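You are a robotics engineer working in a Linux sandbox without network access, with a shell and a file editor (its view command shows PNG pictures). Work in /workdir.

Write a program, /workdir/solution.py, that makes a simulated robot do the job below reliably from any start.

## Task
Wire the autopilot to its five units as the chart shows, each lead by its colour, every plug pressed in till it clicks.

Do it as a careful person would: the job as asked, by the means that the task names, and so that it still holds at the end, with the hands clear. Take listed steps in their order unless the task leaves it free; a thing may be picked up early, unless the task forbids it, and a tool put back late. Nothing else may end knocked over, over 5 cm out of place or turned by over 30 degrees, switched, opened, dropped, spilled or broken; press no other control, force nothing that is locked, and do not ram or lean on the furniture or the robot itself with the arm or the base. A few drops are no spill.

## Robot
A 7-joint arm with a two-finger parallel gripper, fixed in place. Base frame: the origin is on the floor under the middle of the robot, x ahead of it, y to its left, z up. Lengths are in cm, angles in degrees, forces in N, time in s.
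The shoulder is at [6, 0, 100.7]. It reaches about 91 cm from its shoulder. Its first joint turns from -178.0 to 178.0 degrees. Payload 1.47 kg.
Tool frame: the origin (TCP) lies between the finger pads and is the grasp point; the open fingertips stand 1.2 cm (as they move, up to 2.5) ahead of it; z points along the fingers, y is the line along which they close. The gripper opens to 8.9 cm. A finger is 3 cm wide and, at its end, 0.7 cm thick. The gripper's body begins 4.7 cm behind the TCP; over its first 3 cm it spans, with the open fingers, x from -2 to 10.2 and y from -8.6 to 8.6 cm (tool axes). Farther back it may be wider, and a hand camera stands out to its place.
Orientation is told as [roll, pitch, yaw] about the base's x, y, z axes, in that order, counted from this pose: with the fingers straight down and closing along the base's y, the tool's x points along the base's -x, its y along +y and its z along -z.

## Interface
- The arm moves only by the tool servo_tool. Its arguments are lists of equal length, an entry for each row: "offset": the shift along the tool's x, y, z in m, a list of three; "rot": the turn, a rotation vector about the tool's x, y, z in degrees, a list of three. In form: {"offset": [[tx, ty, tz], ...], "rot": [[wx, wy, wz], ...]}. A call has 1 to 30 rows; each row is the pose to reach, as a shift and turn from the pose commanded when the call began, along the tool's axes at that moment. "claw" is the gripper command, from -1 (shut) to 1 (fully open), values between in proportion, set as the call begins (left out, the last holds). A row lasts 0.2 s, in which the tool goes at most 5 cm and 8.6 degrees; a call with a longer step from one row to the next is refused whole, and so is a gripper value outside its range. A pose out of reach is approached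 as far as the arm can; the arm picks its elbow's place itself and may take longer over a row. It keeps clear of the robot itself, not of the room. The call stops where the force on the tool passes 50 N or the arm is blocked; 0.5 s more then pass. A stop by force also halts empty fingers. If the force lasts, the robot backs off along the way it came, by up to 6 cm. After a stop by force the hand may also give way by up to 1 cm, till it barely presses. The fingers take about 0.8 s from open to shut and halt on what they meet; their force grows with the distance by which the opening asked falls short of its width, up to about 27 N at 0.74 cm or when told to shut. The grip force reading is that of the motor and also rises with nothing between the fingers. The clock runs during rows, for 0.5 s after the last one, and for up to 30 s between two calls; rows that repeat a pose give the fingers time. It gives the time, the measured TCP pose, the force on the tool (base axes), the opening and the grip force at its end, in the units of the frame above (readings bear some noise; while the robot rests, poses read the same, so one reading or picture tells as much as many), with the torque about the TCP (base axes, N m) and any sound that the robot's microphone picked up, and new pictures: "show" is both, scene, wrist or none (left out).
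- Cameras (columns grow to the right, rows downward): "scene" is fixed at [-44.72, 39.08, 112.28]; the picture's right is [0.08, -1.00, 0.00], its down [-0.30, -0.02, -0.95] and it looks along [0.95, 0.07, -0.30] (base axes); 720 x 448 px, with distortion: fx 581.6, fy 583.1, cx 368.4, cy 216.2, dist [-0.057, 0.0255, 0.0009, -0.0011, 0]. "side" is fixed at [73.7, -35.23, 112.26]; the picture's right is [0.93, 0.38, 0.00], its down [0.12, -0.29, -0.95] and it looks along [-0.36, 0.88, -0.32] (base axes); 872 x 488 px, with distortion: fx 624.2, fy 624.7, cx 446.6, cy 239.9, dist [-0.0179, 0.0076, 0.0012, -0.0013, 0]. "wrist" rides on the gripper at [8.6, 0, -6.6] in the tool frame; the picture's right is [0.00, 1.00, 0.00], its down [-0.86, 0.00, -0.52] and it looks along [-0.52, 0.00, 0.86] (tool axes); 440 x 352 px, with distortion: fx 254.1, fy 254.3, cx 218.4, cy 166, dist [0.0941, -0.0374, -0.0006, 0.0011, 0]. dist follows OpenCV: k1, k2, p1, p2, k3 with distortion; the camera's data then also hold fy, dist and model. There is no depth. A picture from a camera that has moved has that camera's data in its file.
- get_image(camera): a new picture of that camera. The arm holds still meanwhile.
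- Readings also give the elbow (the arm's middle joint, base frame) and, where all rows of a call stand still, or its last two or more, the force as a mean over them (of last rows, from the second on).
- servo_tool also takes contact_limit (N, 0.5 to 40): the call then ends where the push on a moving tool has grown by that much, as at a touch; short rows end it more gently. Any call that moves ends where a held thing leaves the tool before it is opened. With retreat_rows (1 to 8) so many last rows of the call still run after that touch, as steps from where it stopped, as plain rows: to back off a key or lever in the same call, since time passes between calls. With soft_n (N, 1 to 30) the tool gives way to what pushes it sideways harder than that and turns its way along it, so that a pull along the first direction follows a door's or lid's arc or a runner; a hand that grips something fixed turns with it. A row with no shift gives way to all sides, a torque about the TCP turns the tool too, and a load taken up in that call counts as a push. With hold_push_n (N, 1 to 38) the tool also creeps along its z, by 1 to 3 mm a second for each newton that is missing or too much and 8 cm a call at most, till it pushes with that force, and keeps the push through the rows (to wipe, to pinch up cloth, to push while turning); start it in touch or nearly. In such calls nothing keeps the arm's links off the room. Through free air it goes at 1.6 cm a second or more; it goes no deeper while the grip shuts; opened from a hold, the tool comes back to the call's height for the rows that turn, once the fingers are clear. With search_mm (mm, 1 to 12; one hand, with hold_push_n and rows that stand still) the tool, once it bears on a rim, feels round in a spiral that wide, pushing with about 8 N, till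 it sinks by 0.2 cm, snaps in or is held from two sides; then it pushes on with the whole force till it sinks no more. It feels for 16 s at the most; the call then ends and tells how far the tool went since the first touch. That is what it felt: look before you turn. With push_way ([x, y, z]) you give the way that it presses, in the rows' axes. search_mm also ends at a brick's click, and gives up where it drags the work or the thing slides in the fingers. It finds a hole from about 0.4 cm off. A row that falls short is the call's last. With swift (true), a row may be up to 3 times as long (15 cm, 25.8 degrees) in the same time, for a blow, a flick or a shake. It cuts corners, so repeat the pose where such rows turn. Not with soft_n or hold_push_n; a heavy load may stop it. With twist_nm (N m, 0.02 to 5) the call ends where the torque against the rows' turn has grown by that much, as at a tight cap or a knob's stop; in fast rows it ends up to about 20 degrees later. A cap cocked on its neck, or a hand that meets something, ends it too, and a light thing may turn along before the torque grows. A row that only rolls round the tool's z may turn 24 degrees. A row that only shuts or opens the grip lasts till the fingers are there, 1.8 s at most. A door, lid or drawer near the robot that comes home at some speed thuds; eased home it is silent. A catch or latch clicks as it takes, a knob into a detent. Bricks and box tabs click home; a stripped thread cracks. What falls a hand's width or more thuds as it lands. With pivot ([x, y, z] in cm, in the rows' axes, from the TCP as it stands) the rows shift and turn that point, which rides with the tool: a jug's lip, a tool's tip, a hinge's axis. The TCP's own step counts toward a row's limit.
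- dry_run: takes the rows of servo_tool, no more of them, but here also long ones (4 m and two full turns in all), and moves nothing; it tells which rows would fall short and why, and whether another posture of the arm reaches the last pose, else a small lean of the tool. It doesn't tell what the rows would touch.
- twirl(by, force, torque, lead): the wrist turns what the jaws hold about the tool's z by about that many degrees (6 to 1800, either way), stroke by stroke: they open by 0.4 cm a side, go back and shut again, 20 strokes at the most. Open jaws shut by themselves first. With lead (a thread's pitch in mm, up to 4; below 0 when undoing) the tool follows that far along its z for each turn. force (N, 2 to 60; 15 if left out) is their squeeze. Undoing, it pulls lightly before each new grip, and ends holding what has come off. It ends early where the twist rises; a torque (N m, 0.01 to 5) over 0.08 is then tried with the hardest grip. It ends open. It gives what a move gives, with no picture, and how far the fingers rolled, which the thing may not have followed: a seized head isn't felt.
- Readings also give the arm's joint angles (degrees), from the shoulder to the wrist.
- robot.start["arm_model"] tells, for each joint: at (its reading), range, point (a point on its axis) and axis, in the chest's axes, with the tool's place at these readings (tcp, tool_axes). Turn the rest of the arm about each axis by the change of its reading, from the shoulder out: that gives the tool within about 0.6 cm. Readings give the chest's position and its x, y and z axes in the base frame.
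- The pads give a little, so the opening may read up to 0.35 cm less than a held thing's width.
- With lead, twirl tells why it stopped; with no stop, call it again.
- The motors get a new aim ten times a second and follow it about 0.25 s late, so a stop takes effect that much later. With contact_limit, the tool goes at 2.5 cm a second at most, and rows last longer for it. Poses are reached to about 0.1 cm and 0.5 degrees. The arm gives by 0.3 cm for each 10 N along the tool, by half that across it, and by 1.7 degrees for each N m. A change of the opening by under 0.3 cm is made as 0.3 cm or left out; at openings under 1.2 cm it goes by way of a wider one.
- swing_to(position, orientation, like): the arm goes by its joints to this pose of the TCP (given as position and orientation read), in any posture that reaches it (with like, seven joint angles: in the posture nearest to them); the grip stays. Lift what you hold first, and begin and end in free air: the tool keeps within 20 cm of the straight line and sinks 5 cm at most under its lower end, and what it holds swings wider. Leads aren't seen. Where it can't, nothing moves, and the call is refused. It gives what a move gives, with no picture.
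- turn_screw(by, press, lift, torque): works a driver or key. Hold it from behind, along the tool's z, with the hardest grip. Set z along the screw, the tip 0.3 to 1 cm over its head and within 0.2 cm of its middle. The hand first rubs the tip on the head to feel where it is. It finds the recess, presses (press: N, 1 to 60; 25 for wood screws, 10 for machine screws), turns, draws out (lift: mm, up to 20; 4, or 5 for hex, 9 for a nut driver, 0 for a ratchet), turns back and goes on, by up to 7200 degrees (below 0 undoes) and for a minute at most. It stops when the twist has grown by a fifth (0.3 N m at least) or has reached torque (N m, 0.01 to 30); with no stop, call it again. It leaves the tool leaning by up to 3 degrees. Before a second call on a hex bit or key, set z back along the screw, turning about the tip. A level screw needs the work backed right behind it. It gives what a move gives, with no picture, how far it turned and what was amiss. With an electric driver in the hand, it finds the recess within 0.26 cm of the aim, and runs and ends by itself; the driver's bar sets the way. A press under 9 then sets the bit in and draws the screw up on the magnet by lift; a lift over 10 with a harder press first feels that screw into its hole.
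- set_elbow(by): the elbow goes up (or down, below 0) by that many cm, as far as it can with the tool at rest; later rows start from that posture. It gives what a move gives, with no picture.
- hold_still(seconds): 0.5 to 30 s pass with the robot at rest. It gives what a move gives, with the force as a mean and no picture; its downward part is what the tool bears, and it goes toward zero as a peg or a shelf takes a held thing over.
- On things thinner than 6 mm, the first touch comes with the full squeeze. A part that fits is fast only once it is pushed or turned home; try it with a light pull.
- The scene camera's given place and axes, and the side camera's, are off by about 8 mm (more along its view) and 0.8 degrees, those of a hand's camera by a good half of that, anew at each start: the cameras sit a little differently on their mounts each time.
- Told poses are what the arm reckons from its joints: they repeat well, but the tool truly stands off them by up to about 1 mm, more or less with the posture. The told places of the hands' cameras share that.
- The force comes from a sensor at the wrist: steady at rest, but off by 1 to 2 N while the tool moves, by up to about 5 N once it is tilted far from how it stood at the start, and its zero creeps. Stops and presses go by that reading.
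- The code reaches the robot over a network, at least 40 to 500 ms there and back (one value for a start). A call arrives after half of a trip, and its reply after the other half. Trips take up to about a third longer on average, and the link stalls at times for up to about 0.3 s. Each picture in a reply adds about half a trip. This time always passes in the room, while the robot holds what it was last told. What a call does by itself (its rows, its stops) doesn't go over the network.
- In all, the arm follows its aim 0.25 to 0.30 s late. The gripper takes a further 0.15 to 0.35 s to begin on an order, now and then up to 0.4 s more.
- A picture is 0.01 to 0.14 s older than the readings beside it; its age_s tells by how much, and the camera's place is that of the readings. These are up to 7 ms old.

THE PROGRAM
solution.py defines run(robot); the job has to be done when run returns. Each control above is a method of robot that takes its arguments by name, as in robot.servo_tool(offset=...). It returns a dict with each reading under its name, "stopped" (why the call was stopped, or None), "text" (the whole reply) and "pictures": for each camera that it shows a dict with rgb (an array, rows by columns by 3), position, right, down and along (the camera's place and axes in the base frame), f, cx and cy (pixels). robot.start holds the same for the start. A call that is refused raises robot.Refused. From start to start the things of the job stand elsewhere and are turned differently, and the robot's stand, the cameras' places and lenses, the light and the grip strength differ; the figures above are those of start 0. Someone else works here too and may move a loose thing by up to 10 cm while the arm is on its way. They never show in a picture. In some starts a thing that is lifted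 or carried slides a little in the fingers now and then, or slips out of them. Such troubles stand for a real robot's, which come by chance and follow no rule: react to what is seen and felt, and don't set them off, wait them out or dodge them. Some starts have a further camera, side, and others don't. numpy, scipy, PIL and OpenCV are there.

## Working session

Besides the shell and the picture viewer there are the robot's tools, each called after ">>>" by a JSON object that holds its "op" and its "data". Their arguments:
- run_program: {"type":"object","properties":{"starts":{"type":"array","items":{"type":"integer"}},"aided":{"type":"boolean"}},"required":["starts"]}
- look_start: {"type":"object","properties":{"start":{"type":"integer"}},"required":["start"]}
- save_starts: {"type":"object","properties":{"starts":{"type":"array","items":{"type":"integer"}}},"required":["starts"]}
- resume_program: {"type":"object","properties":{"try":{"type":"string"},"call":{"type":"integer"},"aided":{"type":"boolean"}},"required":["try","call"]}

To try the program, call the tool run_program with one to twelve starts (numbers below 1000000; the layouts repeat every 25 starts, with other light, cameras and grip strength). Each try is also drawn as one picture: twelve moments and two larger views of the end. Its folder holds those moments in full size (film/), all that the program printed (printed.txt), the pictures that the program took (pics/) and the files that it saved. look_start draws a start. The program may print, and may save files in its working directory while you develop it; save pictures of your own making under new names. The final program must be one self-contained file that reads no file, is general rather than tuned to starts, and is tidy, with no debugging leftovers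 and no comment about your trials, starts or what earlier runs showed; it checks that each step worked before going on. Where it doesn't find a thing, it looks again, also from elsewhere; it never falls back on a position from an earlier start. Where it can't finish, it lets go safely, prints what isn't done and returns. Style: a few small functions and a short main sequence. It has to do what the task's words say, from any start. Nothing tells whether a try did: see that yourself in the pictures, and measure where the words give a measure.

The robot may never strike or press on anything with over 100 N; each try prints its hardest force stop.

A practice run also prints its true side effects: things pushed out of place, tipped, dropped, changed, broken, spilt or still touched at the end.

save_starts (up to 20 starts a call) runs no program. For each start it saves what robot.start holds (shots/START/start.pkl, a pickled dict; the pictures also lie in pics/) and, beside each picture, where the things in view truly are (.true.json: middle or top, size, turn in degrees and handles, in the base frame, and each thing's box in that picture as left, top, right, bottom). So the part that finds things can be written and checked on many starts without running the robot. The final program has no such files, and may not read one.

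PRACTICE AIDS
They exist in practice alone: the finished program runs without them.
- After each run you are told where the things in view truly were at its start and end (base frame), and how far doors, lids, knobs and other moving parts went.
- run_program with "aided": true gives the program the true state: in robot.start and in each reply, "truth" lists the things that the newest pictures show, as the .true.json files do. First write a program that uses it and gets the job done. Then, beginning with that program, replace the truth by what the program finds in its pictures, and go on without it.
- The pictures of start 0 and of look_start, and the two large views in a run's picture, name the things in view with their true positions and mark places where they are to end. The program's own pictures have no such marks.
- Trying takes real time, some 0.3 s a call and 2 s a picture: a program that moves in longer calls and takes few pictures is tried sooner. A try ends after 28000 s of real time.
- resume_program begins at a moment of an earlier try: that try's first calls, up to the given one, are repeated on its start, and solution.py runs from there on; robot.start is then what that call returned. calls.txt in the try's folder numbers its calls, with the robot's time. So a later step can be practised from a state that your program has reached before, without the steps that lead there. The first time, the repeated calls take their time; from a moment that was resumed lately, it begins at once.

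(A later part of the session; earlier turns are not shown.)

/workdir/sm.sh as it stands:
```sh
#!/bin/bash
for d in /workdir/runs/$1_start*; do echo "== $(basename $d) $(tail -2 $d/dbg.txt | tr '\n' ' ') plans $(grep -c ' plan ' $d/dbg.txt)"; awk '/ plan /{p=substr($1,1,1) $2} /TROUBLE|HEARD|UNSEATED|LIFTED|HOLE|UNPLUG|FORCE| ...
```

```bash
cd /workdir; ./sm.sh 052; grep -i "lift\|^board" runs/052_start*/dbg.txt | cut -c10-200
```

```text
== 052_start304 All five leads are wired. t 1494.2  plans 12

== 052_start306 All five leads are wired. t 1276.2  plans 12
b0:HOLE x1;w1:HOLE x1;y0:HEARD thud x1;y1:plug did not click x1;
== 052_start311 All five leads are wired. t 1283.3  plans 11

== 052_start313 All five leads are wired. t 1577.7  plans 12
b1:jammed x1;r0:HOLE x1;
== 052_start314 Not wired: BUZZER, PWR, GPS, HEIGHT t 5882.6  plans 42
b0:HEARD pop x3;b0:HOLE x1;b0:UNPLUG x3;b0:plug is not where x1;g0:FORCE x1;g0:HEARD pop x3;g0:HEARD thud x4;g0:TEASE x3;g0:UNPLUG x1;g0:UNSEATED w0 x1;g0:arm was stopped: the x5;g0:is in the way x1;g0:plug is not where x1;g1:HEARD pop x1;g1:UNPLUG x2;g1:is in the way x1;g1:loose plug was found x2;r1:BYFEEL x3;r1:HEARD pop x4;r1:HOLE x2;r1:LIFTED x1;r1:UNPLUG x2;r1:UNSEATED r0 x1;r1:plug did not click x2;r1:refused x4;w0:HEARD pop x1;w0:UNPLUG x1;w0:grip missed the plug x2;w0:plug did not click x1;w1:HEARD pop x1;w1:HOLE x2;w1:LIFTED x3;w1:UNPLUG x2;w1:plug did not click x1;w1:plug is not where x1;y0:jammed x4;y1:BYFEEL x1;y1:HEARD pop x2;y1:HOLE x1;y1:UNPLUG x2;y1:refused x1;
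== 052_start319 All five leads are wired. t 1593.5  plans 13
w1:HEARD pop x2;w1:LIFTED x2;w1:UNPLUG x2;
start304/dbg.txt:board 8 0.2 [158.64 135.59 101.68] [42.03 30.6  73.06]
start304/dbg.txt:   lifts 10 b0 5/0.06 b1 6/0.02 g0 5/-0.06 g1 7/0.04 r0 5/0.02 r1 8/0.02 w0 5/0.06 w1 8/0.04 y0 5/0.08 y1 10/-0.08 []
start306/dbg.txt:board 8 0.11 [115.93 115.14 104.68] [41.91 37.8  73.01]
start306/dbg.txt:   lifts 10 b0 5/0.08 b1 6/0.06 g0 5/0.06 g1 6/0.02 r0 5/0.06 r1 7/0.04 w0 5/0.02 w1 7/0.02 y0 5/0.06 y1 8/-0.20 []
start311/dbg.txt:board 8 0.12 [108.77 104.34  87.48] [45.53 34.28 72.93]
start311/dbg.txt:   lifts 10 b0 5/0.02 b1 8/0.02 g0 5/-0.08 g1 7/-0.04 r0 5/0.02 r1 7/0.04 w0 5/-0.10 w1 8/-0.12 y0 5/-0.02 y1 10/0.04 []
start313/dbg.txt:board 8 0.1 [150.68 151.9  136.53] [38.46 20.1  73.04]
start313/dbg.txt:   lifts 10 b0 5/0.10 b1 7/0.14 g0 5/0.02 g1 7/0.06 r0 5/0.04 r1 6/0.02 w0 5/-0.00 w1 7/-0.00 y0 6/0.08 y1 10/-0.20 []
start314/dbg.txt:board 8 0.19 [129.59 119.61  99.72] [38.45 27.13 73.06]
start314/dbg.txt:  LIFTED 10 b0 5/0.42 b1 6/0.38 g0 5/-0.06 g1 7/0.36 r0 5/0.52 r1 7/0.36 w0 5/0.04 w1 7/0.24 y0 6/-0.20 y1 10/0.26 ['r1', 'w1', 'b0', 'g1', 'y1']
start314/dbg.txt:  LIFTED 10 b0 5/0.28 b1 6/0.36 g0 5/-0.06 g1 7/0.16 r0 5/0.56 r1 6/0.36 w0 5/0.06 w1 7/0.14 y0 6/-0.14 y1 10/0.20 ['r1', 'b0', 'y1']
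start314/dbg.txt:  LIFTED 10 b0 5/0.28 b1 6/0.36 g0 5/-0.02 g1 7/0.20 r0 5/0.40 r1 6/0.38 w0 5/0.04 w1 7/0.06 y0 6/-0.14 y1 10/0.10 ['r1', 'b0', 'g1']
start314/dbg.txt:  LIFTED 10 b0 5/0.22 b1 6/0.34 r0 5/0.30 r1 7/0.36 w0 5/0.44 w1 7/0.08 y0 6/-0.12 y1 10/0.16 ['r1', 'b0', 'w0']
start319/dbg.txt:board 8 0.1 [103.55 108.78  99.99] [49.08 30.71 73.04]
start319/dbg.txt:  LIFTED 10 b0 5/0.10 b1 7/0.06 g0 5/-0.00 g1 8/0.04 r0 5/0.06 r1 6/0.04 w0 5/-0.00 w1 8/0.24 y0 6/0.08 y1 10/0.04 ['w1']
start319/dbg.txt:  LIFTED 10 b0 5/0.10 b1 7/0.06 g0 5/-0.02 g1 8/0.02 r0 5/0.08 r1 6/0.04 w0 5/-0.02 w1 8/0.22 y0 6/0.08 y1 10/0.04 ['w1']
start319/dbg.txt:   lifts 10 b0 5/0.08 b1 7/0.08 g0 5/-0.00 g1 8/0.04 r0 5/0.08 r1 6/0.04 w0 5/0.02 w1 8/-0.00 y0 6/0.10 y1 10/0.04 []
```

```bash
cd /workdir && ls && wc -l src/*.py && cat src/h_act.py
```

```text
build.py
callof.sh
dbg.sh
dev
final_a.py
pics
runs
shots
sm.sh
solution.py
src
src_bak_0520
src_bak_0820
src_bak_0930
src_bak_1015
src_bak_1245
src_bak_1345
start0
  119 src/a_base.py
  128 src/b_kin.py
  130 src/c_world.py
  120 src/d_arm.py
  212 src/e_see.py
  252 src/f_leads.py
  296 src/g_plan.py
  349 src/h_act.py
 1606 total


# ---------------------------------------------------------------- handling the plugs

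def holding(arm):
    """Whether the jaws' opening is that of a plug."""
    return arm.grip is not None and .95 < arm.width < 2.2


def aim_again(arm, world, link, grip):
    """Looks at the plug from close by and returns the grip, set right unless the lead's own cord blurs the view."""
    TAG[0] = 'ready'  #D
    outline = Outline([arm.look()], world.colour[link], link, carry(grip.plug, -UP * BODY / 2), grip.across)
    if outline.windows:
        plug = outline.fit(grip.plug, LEVEL)
        print('   ready', round(outline.match(plug), 2), round(outline.match(grip.plug, 0), 2), (inv(grip.plug) @ plug)[:3, 3], off(plug, link, world))  #D
        if outline.match(plug) > .8 and norm(plug[:3, 3] - grip.plug[:3, 3]) < 1:
            return grip._replace(plug=plug, tool=plug @ inv(grip.plug) @ grip.tool)
        if outline.match(grip.plug, strictness=0) > .7:
            return grip
    raise Trouble('the plug is not where it was seen')


def close_on(arm, world, link, grip, sizes):
    """Shuts the jaws on a plug till they hold it by one of these sizes, if any are named.
    A flat plug may jam by its edges or roll the wrong way: then the jaws come again, shifted or rolled."""
    level = grip.plug if grip.plug[2, 2] < STANDING else aimed(grip.plug[:3, 3], grip.plug[:3, 2], UP)
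    middle, least = carry(level, -UP * BODY / 2), 0
    for shift, roll in ((0, 0), (.8, 0), (-.8, 0), (0, 18), (0, -18), (0, 0)):
        tool = raised(level @ pose((0, shift, 0)) @ turn(z=roll) @ inv(level) @ grip.tool, abs(roll) / 30)
        if arm.grip:
            if world.hand_room(tool, grip.opening)[0] < 0:
                continue
            arm.jaws(grip.opening)
            arm.slide(tool, contact_limit=8)
        arm.jaws(0)
        across = next((size for size in link.body if abs(arm.width - size) < .15), arm.width)
        if link.body[1] and across < 2.2:
            least = max(least, .95 if across > 1.8 else (sum(link.body) - across) / 2)
        plug = raised(level, np.clip(least + world.ground(middle) - world.height(middle), 0, .4))
        arm.grip = grip._replace(tool=arm.aim, held=squared(arm.tool, plug), across=across)
        if not sizes or across in sizes or not holding(arm) or grip.plug[2, 2] < STANDING:
            return
        print('   jammed', arm.width)  #D


def come_near(arm, world, plan):
    """Brings the hand, opened as far as the grip needs, to the start of its last straight way."""
    arm.travel(world, plan.run[0])
    arm.jaws(plan.grip.opening)
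    arm.follow(plan.run[1:len(through(approach(plan.grip)))])


def come_down(arm, grip):
    """Goes the last way to a grip, feeling for anything under the fingers."""
    arm.slide(grip.tool @ pose((0, 0, 1 - APPROACH)))
    arm.slide(grip.tool, contact_limit=6)
    if norm(arm.tool[:3, 3] - grip.tool[:3, 3]) > .5:
        TAG[0] = 'blocked'; arm.look(); print('   blocked', (inv(grip.tool) @ arm.tool)[:3, 3])  #D
        raise Trouble('something is in the way of the fingers')


def take(arm, world, link, plan, sizes):
    """Comes down on a plug, looks once more and grips it."""
    come_near(arm, world, plan)
    grip = aim_again(arm, world, link, plan.grip) if plan.grip.plug[2, 2] > STANDING else plan.grip
    come_down(arm, grip)
    close_on(arm, world, link, grip, sizes)
    TAG[0] = 'grip'; arm.look()  #D
    print('   grip', arm.width, (inv(grip.tool) @ arm.tool)[:3, 3], off(arm.tool @ arm.grip.held, link, world))  #D
    if not holding(arm):
        raise Trouble('the grip missed the plug')


def carry_out(arm, world, link, plan):
    """Carries the held plug along the plan's way; at its top the hanging lead may come to rest."""
    if world.seats(link): winding(world, link, plan.grip, list(forward(plan.run)[0])); print('   wind', *WIND)  #D
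    world.leads[link], arm.way = np.zeros((0, 3)), plan.run
    if plan.rest is not None:
        world.expected[link] = plan.rest
    top = len(plan.run) - forward(plan.run[::-1])[0][:, 2, 3].round(1).argmax()
    arm.follow(plan.run[:top])
    arm.wait(4)
    arm.follow(plan.run[top:])


def rise(arm, world):
    """Takes the empty hand up over the cords; where one has caught on it, dips and goes round."""
    for attempt in range(8):
        short = 22 - world.height(carry(arm.aim, TIP * UP))
        if short < 2:
            break
        back = -arm.aim[:3, 2] * (1, 1, 0) * short / 2
        ways = [pose(UP * short + back * share) @ arm.aim for share in (1, .4, 0, -.5)]
        runs = [postures_along(world, between(arm.aim, tool), arm.joints) for tool in ways]
        costs = [(run[1] if run else 200) + 3 * index + 500 * (world.hand_room(tool, arm.width)[0] < 1)
                 for index, (run, tool) in enumerate(zip(runs, ways))]
        if not arm.slide(ways[np.argmin(costs)], contact_limit=5):
            print('   rise stopped', short.round(), world.height(carry(arm.aim, TIP * UP)).round(), str(arm.reply['stopped'])[:70])  #D
            aside = arm.aim @ pose(((0, 4, -2), (0, -6, -2), (-4, 0, -2), (4, 2, -2))[attempt % 4])
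            if world.hand_room(raised(aside, -2), arm.width)[0] > 1:
                arm.slide(raised(arm.aim, -2), contact_limit=5)
                arm.slide(raised(aside, -2), contact_limit=5)
    if arm.width < WIDE - .5:
        arm.jaws(WIDE)


def let_go(arm, world):
    """Opens the jaws a little and draws the hand back and up."""
    if world.height(carry(arm.aim, TIP * UP)) < 18:
        arm.jaws(min(max(arm.width, 1.2) + RELEASE, 4))
        arm.slide(arm.aim @ pose((0, 0, -APPROACH)), contact_limit=6)
    arm.grip = arm.way = None
    rise(arm, world)


def bear_down(arm, depth, limit):
    """Lowers the hand, yielding sideways, till it pushes with this force; tells whether a click was heard."""
    rows = [raised(arm.aim, -drop) for drop in np.arange(.1, depth, .1)]
    return 'snap' in str(arm.servo(rows, soft_n=2, contact_limit=limit).get('heard'))


def press(arm, link, top):
    """Presses a plug whose pin has dipped below the socket's top and tells whether it clicked.
    If it stalls nearly home, the fingers may bear on a cord: they then grip it higher."""
    start, leeway = arm.aim, .3 if top - arm.tool[2, 3] > .5 else .18
    for force, higher in ((22, 0), (25, .35), (28, .7)):
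        if higher:
            arm.jaws(arm.width + .6)
            arm.slide(raised(start, arm.tool[2, 3] + .35 - start[2, 3]))
            arm.jaws(0)
        clicked = bear_down(arm, 2.2, force) | arm.ease_off()
        print('   press', force, clicked, arm.tool[:3, 3] - start[:3, 3], round(top - arm.tool[2, 3] - link.pin, 2))  #D
        if clicked or top + higher - arm.tool[2, 3] < link.pin - .4 or norm(arm.tool[:2, 3] - start[:2, 3]) > leeway:
            return clicked
    return False


def feel_and_press(arm, link, over):
    """Touches down beside the socket to feel its top, then in rings round its middle, and presses where the pin
    dips in. Lifting between the touches keeps the plug from turning in the fingers. Tells whether it clicked."""
    rings = [radius * heading(angle) for radius, step in ((0, 360), (.17, 60), (.34, 30))
             for angle in range(0, 360, step)]
    heights, pressed = [], False
    for shift in [-.7 * unit(over[:3, 2] * (1, 1, 0))] + rings:
        start = pose(shift + UP * (max(heights) + .25 - over[2, 3] if heights else 0)) @ over
        arm.slide(raised(arm.aim, start[2, 3] - arm.aim[2, 3]))
        arm.settle(start)
        if bear_down(arm, 1.7, 8):
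            return True
        touch = arm.tool[:3, 3]
        heights.append(touch[2])
        top, thin = max(heights[-4:]), link.hole[0] < .5
        if not holding(arm) or abs(top - over[2, 3] + HOVER) > .65:
            break
        if top - touch[2] > (.4 if thin and len(heights) > 2 else .1):
            print('   felt', np.array(heights) - over[2, 3] + HOVER)  #D
            if press(arm, link, top):
                return True
            if pressed or norm(arm.tool[:2, 3] - touch[:2]) > .3:
                break
            heights, pressed = heights + [touch[2]] * 3, True
    print('   felt', np.array(heights) - over[2, 3] + HOVER)  #D
    return False


def press_home(arm, world, link, end):
    """Lowers the held plug into its socket and presses till it clicks; else lifts it out again."""
    hover = aimed(world.socket(link, end) + (link.pin + HOVER) * UP, -UP, (arm.aim @ arm.grip.held)[:3, 0])
    over = hover @ inv(arm.grip.held)
    arm.slide(over)
    TAG[0] = 'hover'; arm.look()  #D
    print('   hover', arm.width, off(arm.tool @ arm.grip.held, link, world))  #D
    if not feel_and_press(arm, link, over):
        TAG[0] = 'failed'; arm.look(); print('   failed', off(arm.tool @ arm.grip.held, link, world))  #D
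        arm.slide(raised(arm.aim, over[2, 3] + .5 - arm.aim[2, 3]))
        raise Trouble('the plug did not click')


def locate(arm, world, link):
    """Looks for the lead's loose plugs: where they should be, where its cloud is thickest, then all over the table."""
    everywhere = carry(world.board, [(-30, 4, 0), (30, 4, 0), (0, 6, 0), (-32, 18, 0), (32, 18, 0)])
    for place in (world.expected.get(link), None, *everywhere):
        if world.loose[link]:
            return
        low = world.leads[link][world.height(world.leads[link]) < 4]
        if place is None and len(low) > 100:
            place = world.expected[link] = low[cKDTree(low).query_ball_point(low, 1, return_length=True).argmax()]
        if place is not None:
            TAG[0] = 'locate'  #D
            survey(arm, world, place)
    if not world.loose[link]:
        raise OutOfReach('no loose plug was found')


def choose(world, link, may_move):
    """The plan for the lead's next socket, or one that moves a plug that cannot be gripped well, and which it is."""
    plugging = plan_plugging(world, link, best_grips(world, link, world.loose[link]))
    limit = np.inf if plugging is None else (plugging.cost - 20) * (may_move and plugging.cost > 40)
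    moving = plan_moving(world, link, best_grips(world, link, world.loose[link], True)[:10]) if limit else None
    print(world.colour[link], world.open_end(link), 'plan', desc(world, plugging), 'move', desc(world, moving), 't', DBG[1].reply['clock'], 'n', len(LOG)); LOG[-1]['state'] = snap(world)  #D
    return (moving, False) if moving and moving.cost < limit else (plugging, True)


def plug_in(arm, world, link, may_move):
    """One try at the lead's next socket."""
    locate(arm, world, link)
    end, world.expected[link] = world.open_end(link), world.loose[link][0][:3, 3]
    plan, plugging = choose(world, link, may_move)
    if plan is None:
        raise OutOfReach('the plug is out of reach')
    world.expected[link] = plan.grip.plug[:3, 3]
    world.failed.append(plan.grip.tool)
    sizes = [size for size in link.body if plugging and size and seatings(world, link, end, plan.grip.held, size)]
    take(arm, world, link, plan, sizes)
    plan = plan_plugging(world, link, [arm.grip], arm.joints) if arm.grip.across in sizes else None
    if plugging: print('   then', desc(world, plan))  #D
    if plan:
        carry_out(arm, world, link, plan)
        press_home(arm, world, link, end)
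        world.seated.add((link, end))
        world.failed.clear()
        let_go(arm, world)


def put_down(arm, world, link):
    """Lays the held plug where it is easy to grip again, or else back where it was taken."""
    grip = arm.grip._replace(tool=arm.aim)
    plan = plan_moving(world, link, [grip], arm.joints)
    print('   put', desc(world, plan))  #D
    if plan:
        carry_out(arm, world, link, plan)
    elif arm.way is not None:
        world.expected[link] = grip.plug[:3, 3]
        arm.follow(arm.way[norm(arm.way - arm.joints).argmin()::-1])
        arm.slide(raised(arm.grip.tool, .3), contact_limit=4)


def tease_apart(arm, world, link):
    """Pinches the cord of a lead whose plugs cannot be gripped, and draws it aside."""
    with suppress(OutOfReach):
        locate(arm, world, link)
    plan = plan_moving(world, link, best_grips(world, link, cord_pieces(world, link), True)[:10], distance=8)
    print('  TEASE', desc(world, plan), len(LOG)); LOG[-1]['state'] = snap(world)  #D
    if plan:
        world.failed.append(plan.grip.tool)
        come_near(arm, world, plan)
        come_down(arm, plan.grip)
        arm.jaws(0)
        TAG[0] = 'pinch'; arm.look(); print('   pinch', arm.width)  #D
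        carry_out(arm, world, link, plan._replace(run=plan.run[len(through(approach(plan.grip) + [plan.grip.tool])):]))


def unplug(world, link, end, lift=0):
    """Takes a plug in its socket as the one to grip next."""
    print('  UNPLUG', world.colour[link], end)  #D
    world.seated.discard((link, end))
    world.loose[link] = [raised(world.home(link, end), lift)]


def try_once(arm, world, link, step, *details):
    """Does one step on a lead and ends with the hand empty and clear. Returns how badly it went: 0, 1 if the plug
    was not caught or was lost, 2 if there was no way to it."""
    setback = 0
    try:
        step(arm, world, link, *details)
    except (Trouble, arm.robot.Refused) as trouble:
        print('  TROUBLE', str(trouble)[:100], 't', arm.reply['clock'])  #D
        print(f'{link.name}: {trouble}')
        setback = (not holding(arm)) + isinstance(trouble, OutOfReach)
    if holding(arm):
        with suppress(Trouble, arm.robot.Refused):
            put_down(arm, world, link)
    let_go(arm, world)
    world.loose[link] = []
    return setback


def connect(arm, world, link):
    """Plugs in both ends of a lead, the unit's first, and looks whether they hold.
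    If the second plug is too hard to get at, the first is taken out again to lay the lead anew."""
    stuck = misses = 0
    for attempt in range(14):
        seats = len(world.seats(link))
        if misses > 1 and not seats:
            misses = try_once(arm, world, link, tease_apart)
        setback = try_once(arm, world, link, plug_in, attempt % 3 < 2)
        stuck, misses = stuck + 1 + setback, misses + 1 if setback else 0
        if len(world.seats(link)) > seats:
            stuck = 0
        elif stuck > 5 and world.seats(link):
            unplug(world, link, 1 - world.open_end(link))
            stuck = misses = 0
        if world.open_end(link) is None:
            TAG[0] = 'done'  #D
            survey(arm, world, (world.socket(link, 0) + world.socket(link, 1)) / 2)
        if world.open_end(link) is None or stuck > 11:
            return


def wire_all(arm, world):
    """Works through the leads, then again through any that are not home, and returns those that remain.
    The back row goes first, from its middle out, as the hand leans over the front row."""
    lifted = {}
    for _ in range(4):
        for link in sorted(LINKS, key=lambda link: abs(link.sockets[1][0]) - link.sockets[1][1]):
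            if link in lifted and world.open_end(link) is None:
                unplug(world, link, *lifted[link])
            if world.open_end(link) is not None:
                connect(arm, world, link)
        TAG[0] = 'done'  #D
        survey(arm, world, world.board[:3, 3])
        lifted = find_lifted(arm, world)
        if not lifted and not world.unfinished():
            break
    return {*lifted, *world.unfinished()}


def run(robot):
    arm, world = Arm(robot), None
    try:
        world = find_board(arm)
        DBG.extend([world, arm])  #D
        read_chart(arm, world)
        TAG[0] = 'first'  #D
        for x in (28, -28):
            survey(arm, world, carry(world.board, (x, 4, 0)))
        missing = wire_all(arm, world)
    except (Trouble, robot.Refused) as trouble:
        print('Stopped early:', trouble)
        missing = world.unfinished() if world else LINKS
        if world:
            with suppress(Trouble, robot.Refused):
                let_go(arm, world)
    finally:  #D
        if world: pickle.dump(dict(log=LOG, board=world.board, chart=world.chart, fix=arm.mount_fix, tint=arm.tint), open('log.pkl', 'wb'))  #D
    print('Not wired: ' + ', '.join(link.name for link in missing) if missing else 'All five leads are wired.')
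    print('t', arm.reply['clock'])  #D
DBG = []  #D
def snap(w): return dict(seated=[(LINKS.index(l), e) for l, e in w.seated], leads=[np.float32(w.leads[l]) for l in LINKS], loose=[list(w.loose[l]) for l in LINKS])  #D
def desc(w, p):  #D
    if not p: return 'none'  #D
    g = p.grip; loc = lambda x: carry(inv(w.board), x).round().astype(int)[:2]  #D
    return f"c{p.cost:.0f} g{g.cost:.0f} a{np.degrees(np.arcsin(g.held[2,2])):.0f}{'B' if g.held[0,2]>0 else 'A'} b{g.bend:.0f} w{g.across} at{loc(g.plug[:3,3])} y{np.degrees(np.arctan2(*(inv(w.board)@g.plug)[1::-1,2])):.0f} dip{-np.degrees(np.arcsin(g.plug[2,2])):.0f} roll{np.degrees(np.arcsin(g.plug[2,1])):.0f}" + (f" rest{loc(p.rest)} y{np.degrees(np.arctan2(*(inv(w.board)@p.stops[-1]@g.held)[1::-1,2])):.0f}" if p.rest is not None else '')  #D
def off(plug, link, w):  #D
    T = [t for t in LOG[-1]['truth'] or [] if t['name'] == w.colour[link] + ' plug']  #D
    if not T: return ''  #D
    m = carry(plug, -UP * (BODY - link.pin) / 2); t = min(T, key=lambda t: norm(m - t['centre']))  #D
    return f"true{plug[:3,:3].T @ (t['centre'] - m)} tilt {t['tilt']} vs {np.degrees(np.arccos(-plug[2,2])):.0f}"  #D
```

```bash
cd /workdir && cat src/e_see.py
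```

```text
# ---------------------------------------------------------------- pictures

class View:
    """A picture from the hand's camera and where it was taken."""

    def __init__(self, picture, arm):
        self.arm, self.rgb = arm, picture['rgb']
        self.told = pose(picture['position'], np.c_[picture['right'], picture['down'], picture['along']])
        self.focal = np.array([picture['f'], picture['fy']])
        self.centre, self.lens = np.array([picture['cx'], picture['cy']]), np.array(picture['dist'], float)
        self.tool, self.width, self.masks = arm.tool, arm.width, {}

    @property
    def camera(self):
        return self.told @ self.arm.mount_fix

    def pixels(self, points):
        seen = carry(inv(self.camera), points)
        x, y = np.moveaxis(np.clip(seen[..., :2] / np.maximum(seen[..., 2:], .5), -1.4, 1.4), -1, 0)
        k1, k2, p1, p2 = self.lens[:4]
        r = x * x + y * y
        k = 1 + k1 * r + k2 * r * r
        return np.stack([x * k + 2 * p1 * x * y + p2 * (r + 2 * x * x),
                         y * k + 2 * p2 * x * y + p1 * (r + 2 * y * y)], -1) * self.focal + self.centre

    def rays(self, pixels):
        flat = cv2.undistortPoints(((pixels - self.centre) / self.focal).reshape(-1, 1, 2), np.eye(3), self.lens)
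        return unit(np.c_[flat[:, 0], np.ones(len(flat))]) @ self.camera[:3, :3].T

    def on_level(self, pixels, z):
        rays, eye = self.rays(pixels), self.camera[:3, 3]
        return eye + rays * ((z - eye[2]) / rays[:, 2:])

    def read(self, image, points, outside=0.):
        """The image's values where the points show."""
        column, row = np.moveaxis(self.pixels(points), -1, 0)
        return ndimage.map_coordinates(image, [row, column], order=1, cval=outside, output=np.float32)

    def colours(self, points):
        return np.stack([self.read(channel, points, np.nan) for channel in np.moveaxis(self.rgb, -1, 0)], -1)

    def beside(self, things):
        """1 where the picture shows none of these things, each given by its corners."""
        image = np.ones(self.rgb.shape[:2], np.uint8)
        for corners in things:
            cv2.fillConvexPoly(image, cv2.convexHull(self.pixels(corners).astype(np.int32)), 0)
        return image

    @cached_property
    def free(self):
        """1 where the fingers do not hide the room."""
        parts = [part for side in (1, -1) for part in np.split(finger(self.width, side), [-4])]
        star = np.vstack([np.eye(3), -np.eye(3)])[:, None]
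        return self.beside(carry(self.tool, part[:, :3] + (part[:, 3:] + .45) * star).reshape(-1, 3) for part in parts)

    def mask(self, colour):
        """How much of this colour each pixel holds, from 0 to 1."""
        if colour not in self.masks:
            light = cv2.GaussianBlur(self.rgb / self.arm.tint, (0, 0), .5)
            total, grey = light.sum(2, keepdims=True), np.array(CHROMA['white'])
            tinge = (light - total * grey) / (total + .12)
            if colour == 'white':
                level = (light / grey).min(2) / 3
                around = cv2.medianBlur(np.uint8(np.clip(120 * level, 0, 255)), 61) / 120
                share = np.clip((level / np.maximum(around, .55) - 1.03) / .3, 0, 1)
                share *= np.clip((.04 - norm(cv2.blur(tinge, (3, 3)))) / .015, 0, 1)
            else:
                full = CHROMA[colour] - grey
                amount = tinge @ full / (full @ full)
                stray = norm(tinge - amount[..., None] * full) / norm(full)
                slack = .17 * amount + (.07 if colour == 'yellow' else .13)  # yellow lies close to orange
                share = np.clip((amount - .2) / .5, 0, 1) * np.clip((slack - stray) / .08, 0, 1)
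            if colour in ('green', 'blue'):  # these fade at their edges against orange and yellow
                warm = cv2.dilate(np.uint8(tinge[..., 0] - tinge[..., 2] > .18), np.ones((5, 5)))
                share = np.where(warm, cv2.dilate(share, np.ones((3, 3))), share)
            self.masks[colour] = share.astype(np.float32)
        return self.masks[colour]


# ---------------------------------------------------------------- the board and the chart

def guess_boards(view, table):
    """Board poses for the orange patches that have the autopilot's size."""
    orange = cv2.inRange(cv2.cvtColor(view.rgb, cv2.COLOR_RGB2HSV), (7, 150, 50), (19, 255, 255))
    _, labels, stats, _ = cv2.connectedComponentsWithStats(orange)
    for index in 1 + np.argsort(-stats[1:, 4])[:3]:
        points = view.on_level(np.argwhere(labels == index)[:, ::-1], table + 2.8)
        (x, y), size, angle = cv2.minAreaRect(points[:, :2].astype(np.float32))
        if 11 < max(size) < 16.5 and 7.5 < min(size) < 13:
            away = np.degrees(np.arctan2(y - SHOULDER[1], x - SHOULDER[0]))
            angle += 90 * (size[0] < size[1])
            yield pose((x, y, table)) @ turn(z=away - 90 + (angle - away) % 180 - 90)


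def find_hole(view, frame, hole, reach):
    """The pixel of a socket's hole near the frame's origin: a dark patch with a rim. None if not plain."""
    fine, wide, deep = 30, hole[0], hole[1] or hole[0]
    a, b, n = int((wide / 2 + .35) * fine), int((deep / 2 + .35) * fine), int(reach * fine)
    x, y = abs(np.mgrid[-a:a + 1, -b:b + 1]) / fine
    edge = np.maximum(x - wide / 2, y - deep / 2) if hole[1] else np.hypot(x, y) - wide / 2
    blur = .55 * norm(frame[:3, 3] - view.camera[:3, 3]) / view.focal[0]
    basis = np.linalg.qr(np.c_[np.ones(edge.size), ndtr(-edge / blur).ravel(), ndtr((.07 - edge) / blur).ravel()])[0]
    patch = carry(frame, grid(np.arange(-a - n, a + n + 1), np.arange(-b - n, b + n + 1), [0]) / fine)
    fitted = total = 0
    for channel in np.moveaxis(view.rgb, -1, 0):
        flat = view.read(channel, patch).reshape(2 * (a + n) + 1, -1)
        flat -= flat.mean()
        parts = [cv2.matchTemplate(flat, k.reshape(edge.shape).astype(np.float32), cv2.TM_CCORR) for k in basis.T]
        fitted += parts[1] ** 2 + parts[2] ** 2
        total += cv2.matchTemplate(flat * flat, np.ones(edge.shape, np.float32), cv2.TM_CCORR) - parts[0] ** 2
    score = fitted / (total + 12 * edge.size)
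    i, j = np.unravel_index(score.argmax(), score.shape)
    if score[i, j] < .6 or not (0 < i < 2 * n and 0 < j < 2 * n):
        return None
    peak = [.5 * (s[0] - s[2]) / (s[0] - 2 * s[1] + s[2]) for s in (score[i - 1:i + 2, j], score[i, j - 1:j + 2])]
    return view.pixels(carry(frame, np.array([i - n + peak[0], j - n + peak[1], 0]) / fine))


def adjust(arm, board, views, reach):
    """Fits the board's pose and the camera's true seat on the hand to the holes seen."""
    holes = [(view, socket, find_hole(view, board @ pose(socket), link.hole, reach))
             for view in views for link in LINKS for socket in link.sockets
             if view.read(view.free, carry(board, [socket]))[0] > .99]
    holes = [hole for hole in holes if hole[2] is not None]
    if len(holes) < 16:
        raise Trouble('the sockets were not found')

    def errors(v):
        arm.mount_fix = pose(v[:3]) @ turn(*v[3:6])
        moved = board @ pose(v[6:9]) @ turn(z=v[9])
        return np.hstack([view.pixels(carry(moved, socket)) - pixel for view, socket, pixel in holes] + [v[:6] / 3])

    fit = least_squares(errors, np.zeros(10), loss='cauchy', f_scale=2.5 * reach).x
    return board @ pose(fit[6:9]) @ turn(z=fit[9]), np.median(abs(errors(fit)))


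def plate_colour(board, views):
    """The colour of the plate where it is well lit, at its middling brightness."""
    plate = carry(board, grid((-10.5, -9, 9, 10.5), np.arange(-4, 11), [.6]))
    seen = np.vstack([view.colours(plate) for view in views])
    middling = np.nanmedian(norm(seen))
    return middling * np.median(unit(seen[norm(seen) > middling]), 0)


def measure_board(arm, guess):
    """Looks at the board from several sides and returns its exact pose."""
    world = World(guess)
    shots = ((0, 0, 8, 28), (0, 0, 35, 21), (-10, -70, 30, 21), (-10, 20, 10, 20), (-6, 80, 35, 22),
             (10, 70, 30, 21), (10, -20, 10, 20), (6, -80, 35, 22))
    views = [arm.look_at(world, carry(guess, (x, 0, 3)), world.front + side, slant, distance, 7)
             for x, side, slant, distance in shots]
    views = [view for view in views if view]
    places = [seen[:3, 3] for view in views for seen in guess_boards(view, guess[2, 3])]
    guess = pose(np.median(places + [guess[:3, 3]], 0), guess[:3, :3])
    for reach in (1.8, .8, .3):
        guess, error = adjust(arm, guess, views, reach)
    if error > .6:
        raise Trouble('the sockets do not match the board')
    arm.tint = plate_colour(guess, views)
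    print('board', len(views), error.round(2), arm.tint, guess[:3, 3])  #D
    return guess


def find_board(arm):
    """Sweeps the hand's camera over the bench till the board is found."""
    for bearing in (45, 75, 15, 105, -15, 45):
        if not arm.swing(np.array([bearing, -10, 0, 110, 0, 62, 0.])):
            continue
        for guess in guess_boards(arm.look(), BENCH_HEIGHT):
            try:
                return World(measure_board(arm, guess))
            except Trouble:
                arm.mount_fix = np.eye(4)
    raise Trouble('the board was not found')


def fit_chart(world, view):
    """The chart's pose, how well its drawing matches, and how much of each colour each of its lines holds."""
    def on_face(points):
        return np.c_[np.array(points)[:, 0], np.zeros(len(points)), np.array(points)[:, 1]]

    rim = np.array([p for p in grid(*[np.linspace(-1, 1, 7)] * 2) if abs(p).max() == 1])
    inside, outside = (on_face(rim * (np.array([6.8, 5.8]) + margin) + (0, 12)) for margin in (-.5, .5))
    lines = [on_face(np.linspace(*link.line, 8)) for link in LINKS]
    orange = view.mask('paper orange')
    inked = np.max([view.mask(colour) for colour in COLOURS[:4]], 0) * (1 - orange)
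    best, marks = np.array([0, 22, 0.]), ((1, orange, inside), (-1, orange, outside), (1, inked, np.vstack(lines)))
    for step, count in ((1.3, 15), (.5, 4), (.2, 4)):
        tries = best + grid(*[np.arange(-count, count + 1)] * 3) * step * (1, .7, 1.5)
        faces = np.tile(np.eye(4), (len(tries), 1, 1))
        faces[:, :3, :3], faces[:, :2, 3] = spin(np.radians(tries[:, 2]), 2), tries[:, :2]
        faces = world.board @ faces @ turn(x=-CHART_LEAN)
        score = sum(sign * view.read(cv2.GaussianBlur(image, (0, 0), 3 * step), carry(faces, points)).mean(1)
                    for sign, image, points in marks)
        best, face = tries[score.argmax()], faces[score.argmax()]
    shares = [[view.read(view.mask(colour), carry(face, line)).mean() for colour in COLOURS] for line in lines]
    return face, score.max(), np.array(shares)


def read_chart(arm, world):
    """Finds where the chart stands and which colour it gives to each unit."""
    for x, side, distance in ((2, 0, 40), (-8, 25, 44), (12, -25, 44), (2, 0, 48)):
        view = arm.look_at(world, carry(world.board, (x, 22, 12)), world.front + side, 55, distance)
        if view:
            face, score, shares = fit_chart(world, view)
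            links, colours = linear_sum_assignment(-shares)
            if score > .8 and np.sort(shares[links, colours])[1] > .4:
                world.chart, world.colour = face, {link: COLOURS[c] for link, c in zip(LINKS, colours)}
                return
    raise Trouble('the chart could not be read')
```

```bash
cd /workdir && cat src/f_leads.py
```

```text
# ---------------------------------------------------------------- the leads

def plug_parts(link, across):
    """The corners of a plug's body, of its strain relief with the start of the cord, and of its pin."""
    def ring(radius, z):
        return [(*(radius * heading(a))[:2], z) for a in range(0, 360, 30)]

    wide, thick = link.body
    if thick:
        body = grid((-.5, .5), (-.5, .5), (0, -1)) * (wide + thick - across, across, BODY)
        pin = grid((-.5, .5), (-.5, .5), (0, 1)) * (*np.roll(link.hole, int(across == wide)) - .08, link.pin)
    else:
        body = np.array(ring(wide / 2, 0) + ring(wide / 2, -BODY))
        pin = np.array(ring(link.hole[0] / 2 - .03, 0) + ring(link.hole[0] / 2 - .03, link.pin))
    return body, np.array(ring(.37, -BODY) + ring(.25, -BODY - RELIEF) + ring(.18, -BODY - RELIEF - .4)), pin


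class Outline:
    """Compares a plug's outline at any pose with the colour that the pictures show round one place."""

    def __init__(self, views, colour, link, middle, across=None):
        self.parts, self.windows = plug_parts(link, across or link.body[0]), []
        for view in views:
            size = view.focal[0] / carry(inv(view.camera), middle)[2]
            steps = np.arange(-int(3 * size), int(3 * size) + 1, 1 + int(size / 14))
            pixels = grid(steps, steps)
            pixels = (pixels[norm(pixels) < 3 * size] + view.pixels(middle)).astype(int)
            pixels = pixels[((pixels >= 0) & (pixels < view.rgb.shape[1::-1])).all(1)]
            pixels = pixels[view.free[pixels[:, 1], pixels[:, 0]] > 0]
            if len(pixels) > .35 * len(steps) ** 2:
                self.windows.append((view, np.float32(pixels), view.mask(colour)[pixels[:, 1], pixels[:, 0]], size))

    def distances(self, plug):
        """For each picture, how far each pixel lies outside the plug's outline, in cm."""
        for view, pixels, _, size in self.windows:
            nearest = []
            for part in self.parts:
                corners = cv2.convexHull(np.float32(view.pixels(carry(plug, part))))[:, 0]
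                normals = unit((np.roll(corners, -1, 0) - corners)[:, ::-1] * np.float32((1, -1)))
                nearest.append((normals @ pixels.T - (normals * corners).sum(1)[:, None]).max(0))
            outside = np.minimum(*nearest[:2])
            pin_in_front = (view.camera[:3, 3] - plug[:3, 3]) @ plug[:3, 2] > 0
            yield (np.maximum(outside, -nearest[2]) if pin_in_front else outside) / size

    def errors(self, plug, blur=.07):
        return np.concatenate([np.clip(.5 - outside / (3 * blur), 0, 1) - window[2]
                               for outside, window in zip(self.distances(plug), self.windows)])

    def match(self, plug, strictness=1):
        """Near 1 where the colour fills the outline and, as strictly as asked, keeps inside it."""
        def share(values):
            return values.sum() / max(len(values), 1)

        return np.mean([share(colour[outside < -.08]) - strictness * share(colour[abs(outside - .25) < .13])
                        for outside, (_, _, colour, _) in zip(self.distances(plug), self.windows)])

    def fit(self, plug, stiffness, blurs=(.2, .07)):
        """The best pose near this one. stiffness: how firmly each of its shifts and turns is held."""
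        def moved(v):
            return plug @ pose(v[:3] - UP * BODY / 2) @ turn(*v[3:] * 30) @ pose(UP * BODY / 2)

        v = np.zeros(6)
        for blur in blurs:
            v = least_squares(lambda u: np.r_[self.errors(moved(u - 1), blur), (u - 1) * stiffness], v + 1,
                              diff_step=.01, max_nfev=10, xtol=2e-3, ftol=1e-4).x - 1
        return moved(v)


def carve(world, views, colour, centre):
    """The points round the centre that show this colour in every picture, and how strongly."""
    def agreed(points, spread):
        seen = np.array([view.read(np.where(telling, cv2.dilate(view.mask(colour), np.ones((spread,) * 2)), np.nan),
                                   points, np.nan) for view, telling in zip(views, tellings)])
        return np.where(np.isfinite(seen).sum(0) >= 3, np.nan_to_num(seen, nan=1).min(0), 0)

    paper = carry(world.chart, grid((-.52, .52), [0], (0, 1.02)) * (CHART_WIDTH, 0, CHART_HEIGHT))
    gps = carry(world.board, grid(PALE_CASE[:2], PALE_CASE[2:4], (0, PALE_CASE[4])))
    tellings = [view.free & view.beside([paper, gps] * (colour == 'white')) for view in views]
    cells = carry(pose((*centre[:2], world.board[2, 3])), grid(*[np.arange(-REGION, REGION)] * 2, np.arange(19)) + .5)
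    cells = cells[agreed(cells, 15) > .4]
    points = (cells[:, None] + grid(*[(-.375, -.125, .125, .375)] * 3)).reshape(-1, 3)
    points = points[agreed(points, 3) > .4]
    points = points[world.gap(points) > np.where(world.height(points) > 7, .8, .2)]
    return points, agreed(points, 1)


def settled(world, outline, link, plug):
    """The plug laid exactly level, flat or on edge, if the pictures show it nearly so."""
    along, middle = unit(plug[:3, 2] * (1, 1, 0)), carry(plug, -UP * BODY / 2)
    above = world.height(middle) - world.ground(middle)
    if abs(plug[2, 2]) > .16 or abs(above - .75) > .45:
        return plug
    flat = aimed(middle + along * BODY / 2 + (.6 - above) * UP, along, UP)
    if not link.body[1]:
        level = outline.fit(flat, LEVEL, [.07])
        return level if outline.match(level) > outline.match(plug) - .1 else plug
    poses = [outline.fit(flat, LEVEL, [.07]),
             outline.fit(raised(flat, .25) @ turn(z=90), LEVEL[[1, 0, 2, 4, 3, 5]], [.07]), plug]
    return poses[np.argmax([outline.match(p) for p in poses] + np.array([.04, .04, 0]))]


def best_fit(world, outline, link, middle):
    """The plug's pose round a place, tried from several beginnings and the other way round."""
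    def misfit(plug):
        sunk = -world.room(carry(plug, np.vstack(outline.parts))).min()
        return norm(outline.errors(plug)) * (1 + excess(sunk - .15))

    lying = aimed((1.1, 0, 0), (1, 0, 0), UP)
    starts = [min((pose(middle) @ turn(z=yaw) @ turn(y=dip) @ lying for yaw in range(0, 360, 20)),
                  key=lambda plug: norm(outline.errors(plug, .2))) for dip in (0, 35, 75)]
    starts.append(starts[0] @ pose(-2.2 * UP) @ turn(x=180))
    rolls = (0, 60, 120) if link.body[1] else (0,)
    return min((outline.fit(start @ turn(z=roll), .3) for start in starts for roll in rolls), key=misfit)


def find_plugs(world, views, link, points, strength):
    """The poses of the lead's loose plugs, fitted to the thick places of its cloud."""
    if len(points) < 50:
        return []
    tree, plugs = cKDTree(points), []
    bulk = np.array([strength[near].sum() for near in tree.query_ball_point(points, .8)])
    bulk[world.height(points) > 7] = 0
    bulk[world.ground(points) > 3] *= 1.6  # on the autopilot a plug is partly hidden and shows thinner
    for seated in world.seated:
        bulk[norm(points - world.socket(*seated) - 1.3 * UP) < 1.9] = 0
    for _ in range(6):
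        if bulk.max() < 55 or len(plugs) == 2 - len(world.seats(link)):
            break
        near = tree.query_ball_point(points[bulk.argmax()], 1.3)
        middle = np.average(points[near], 0, bulk[near] ** 2)
        bulk[norm(points - middle) < 1.7] = 0
        outline = Outline(views, world.colour[link], link, middle)
        if len(outline.windows) < 3:
            continue
        plug = best_fit(world, outline, link, middle)
        FITS.append((link, 0, outline.match(plug), plug))  #D
        if outline.match(plug) > .62 and all(norm(plug[:3, 3] - other[:3, 3]) > 1 for other in plugs):
            plugs.append(settled(world, outline, link, plug))
            bulk[norm(points - carry(plug, -UP * 1.6)) < 2] = 0
    return plugs
FITS = []  #D


def cord_of(points, plugs):
    """The part of a cloud that hangs together with these plugs, with their true shape in place of their blur."""
    if not plugs or not len(points):
        return points
    bodies = carry(np.array(plugs), grid((-.3, .3), (-.5, 0, .5), np.arange(-BODY, .1, .2))).reshape(-1, 3)
    points = np.vstack([bodies, points])
    cells = np.int32((points - points.min(0)) / 1.6)
    filled = np.zeros(cells.max(0) + 1, bool)
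    filled[tuple(cells.T)] = True
    labels = ndimage.label(filled, np.ones((3, 3, 3)))[0][tuple(cells.T)]
    keep = np.isin(labels, labels[:len(bodies)]) & (cKDTree(bodies).query(points)[0] > 1.5)
    return np.vstack([bodies, points[keep]])


def showing(views, world, link, end):
    """The pictures in which the fingers hide neither this socket nor a plug in it."""
    points = world.socket(link, end) + grid((-1, 1), (-1, 1), (0, 2))
    return [view for view in views if view.read(view.free, points).min() > .99]


def check_seats(world, views):
    """Takes back each seated plug whose socket the pictures show open."""
    for link, end in list(world.seated):
        socket = world.board @ pose(link.sockets[end])
        holes = sum(find_hole(view, socket, link.hole, .3) is not None for view in showing(views, world, link, end))
        if holes: print('  UNSEATED' if holes > 1 else '  HOLE', f'{world.colour[link][0]}{end} {holes}')  #D
        if holes > 1:
            world.seated.remove((link, end))
            world.expected[link] = socket[:3, 3]


def foot_edges(view, link, home, lifts):
    """For each lift of a seated plug, how sharply the picture changes across the near foot of its body."""
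    eye = carry(inv(home), view.camera[:3, 3])
    ways = np.array([heading(np.degrees(np.arctan2(eye[1], eye[0])) + angle) for angle in range(-50, 51, 10)])
    size = (link.body[::-1] / (abs(ways[:, :2]) + 1e-9)).min(1, keepdims=True) if link.body[1] else link.body[0]
    foot = carry(home, ways * size / 2) + lifts[:, None, None] * UP
    above, below = view.colours(foot + .08 * UP), view.colours(foot - .08 * UP)
    return np.sqrt(norm(above - below) / (norm(above + below) + 400)).mean(1)


def lift_of(views, link, home):
    """How high a plug shows over its socket."""
    lifts = np.arange(-.2, 1, .02)
    edges = np.mean([foot_edges(view, link, home, lifts) for view in views], 0)
    return lifts[ndimage.gaussian_filter1d(edges, 2).argmax()]


def leans(views, colour, link, home):
    """Whether a plug plainly stands askew in its socket."""
    outline = Outline(views, colour, link, home[:3, 3] + UP * BODY / 2)
    if len(outline.windows) < 2:
        return False
    plug = outline.fit(home, np.array([.3, .3, .3, .3, .3, 3]))
    return outline.match(plug) > .6 and -plug[2, 2] < np.cos(np.radians(ASKEW))


def find_lifted(arm, world):
    """Looks at the seated plugs from low down. For each lead that has one not right home: its end and its lift."""
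    TAG[0] = 'inspect'  #D
    views = [arm.look_at(world, carry(world.board, (x, 1, 3)), world.front + side, 50, 28, 12)
             for x, sides in ((-9, (-120, -70, -25, 25, 70)), (9, (-70, -25, 25, 70, 120))) for side in sides]
    lifted = {}
    out = []  #D
    for link, end in world.seated:
        home = world.home(link, end)
        near = [view for view in showing(filter(None, views), world, link, end)
                if norm(view.camera[:3, 3] - home[:3, 3]) < 36]
        if len(near) > 1:
            lift = lift_of(near, link, home)
            out.append(f'{world.colour[link][0]}{end} {len(near)}/{lift:.2f}')  #D
            if lift > SEATED or leans(near, world.colour[link], link, home):
                lifted[link] = end, lift
    print('  LIFTED' if lifted else '   lifts', len(list(filter(None, views))), *sorted(out), [world.colour[l][0] + str(lifted[l][0]) for l in lifted])  #D
    return lifted


def renew(world, views, centre):
    """Replaces what is known of the leads round a place by what these pictures show."""
    def unseen(points):
        inside = abs(points - centre)[:, :2].max(1) < REGION - 1
        return ~inside | (np.sum([view.read(view.free, points) > .9 for view in views], 0) < 3)

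    check_seats(world, views)
    for link in LINKS:
        points, strength = carve(world, views, world.colour[link], centre)
        found = find_plugs(world, views, link, points, strength)
        kept = [plug for plug in world.loose[link] if unseen(carry(plug, [3 * UP, -5 * UP])).any()
                and all(norm(plug[:3, 3] - other[:3, 3]) > 1.5 for other in found)]
        world.loose[link] = (found + kept)[:2 - len(world.seats(link))]
        points = np.vstack([world.leads[link][unseen(world.leads[link])], points])
        world.leads[link] = cord_of(points, world.loose[link] + world.seats(link))


def survey(arm, world, centre):
    """Looks at a place from four sides and renews what is known of the leads there."""
    views, first = [], arm.random.uniform(-25, 25) + world.front
    centre = np.array([*centre[:2], world.board[2, 3] + 2])
    for side in (0, 90, 180, 270, 45, 315, 135, 225):
        for slant in (30, 16) if len(views) < 4 else ():
            view = arm.look_at(world, centre, first + side, slant, 33)
            if view:
                views.append(view)
                break
    if len(views) >= 3:
        LOG[-1]['centre'] = centre; LOG[-1]['n'] = len(views); LOG[-1]['before'] = snap(world)  #D
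        renew(world, views, centre)
```

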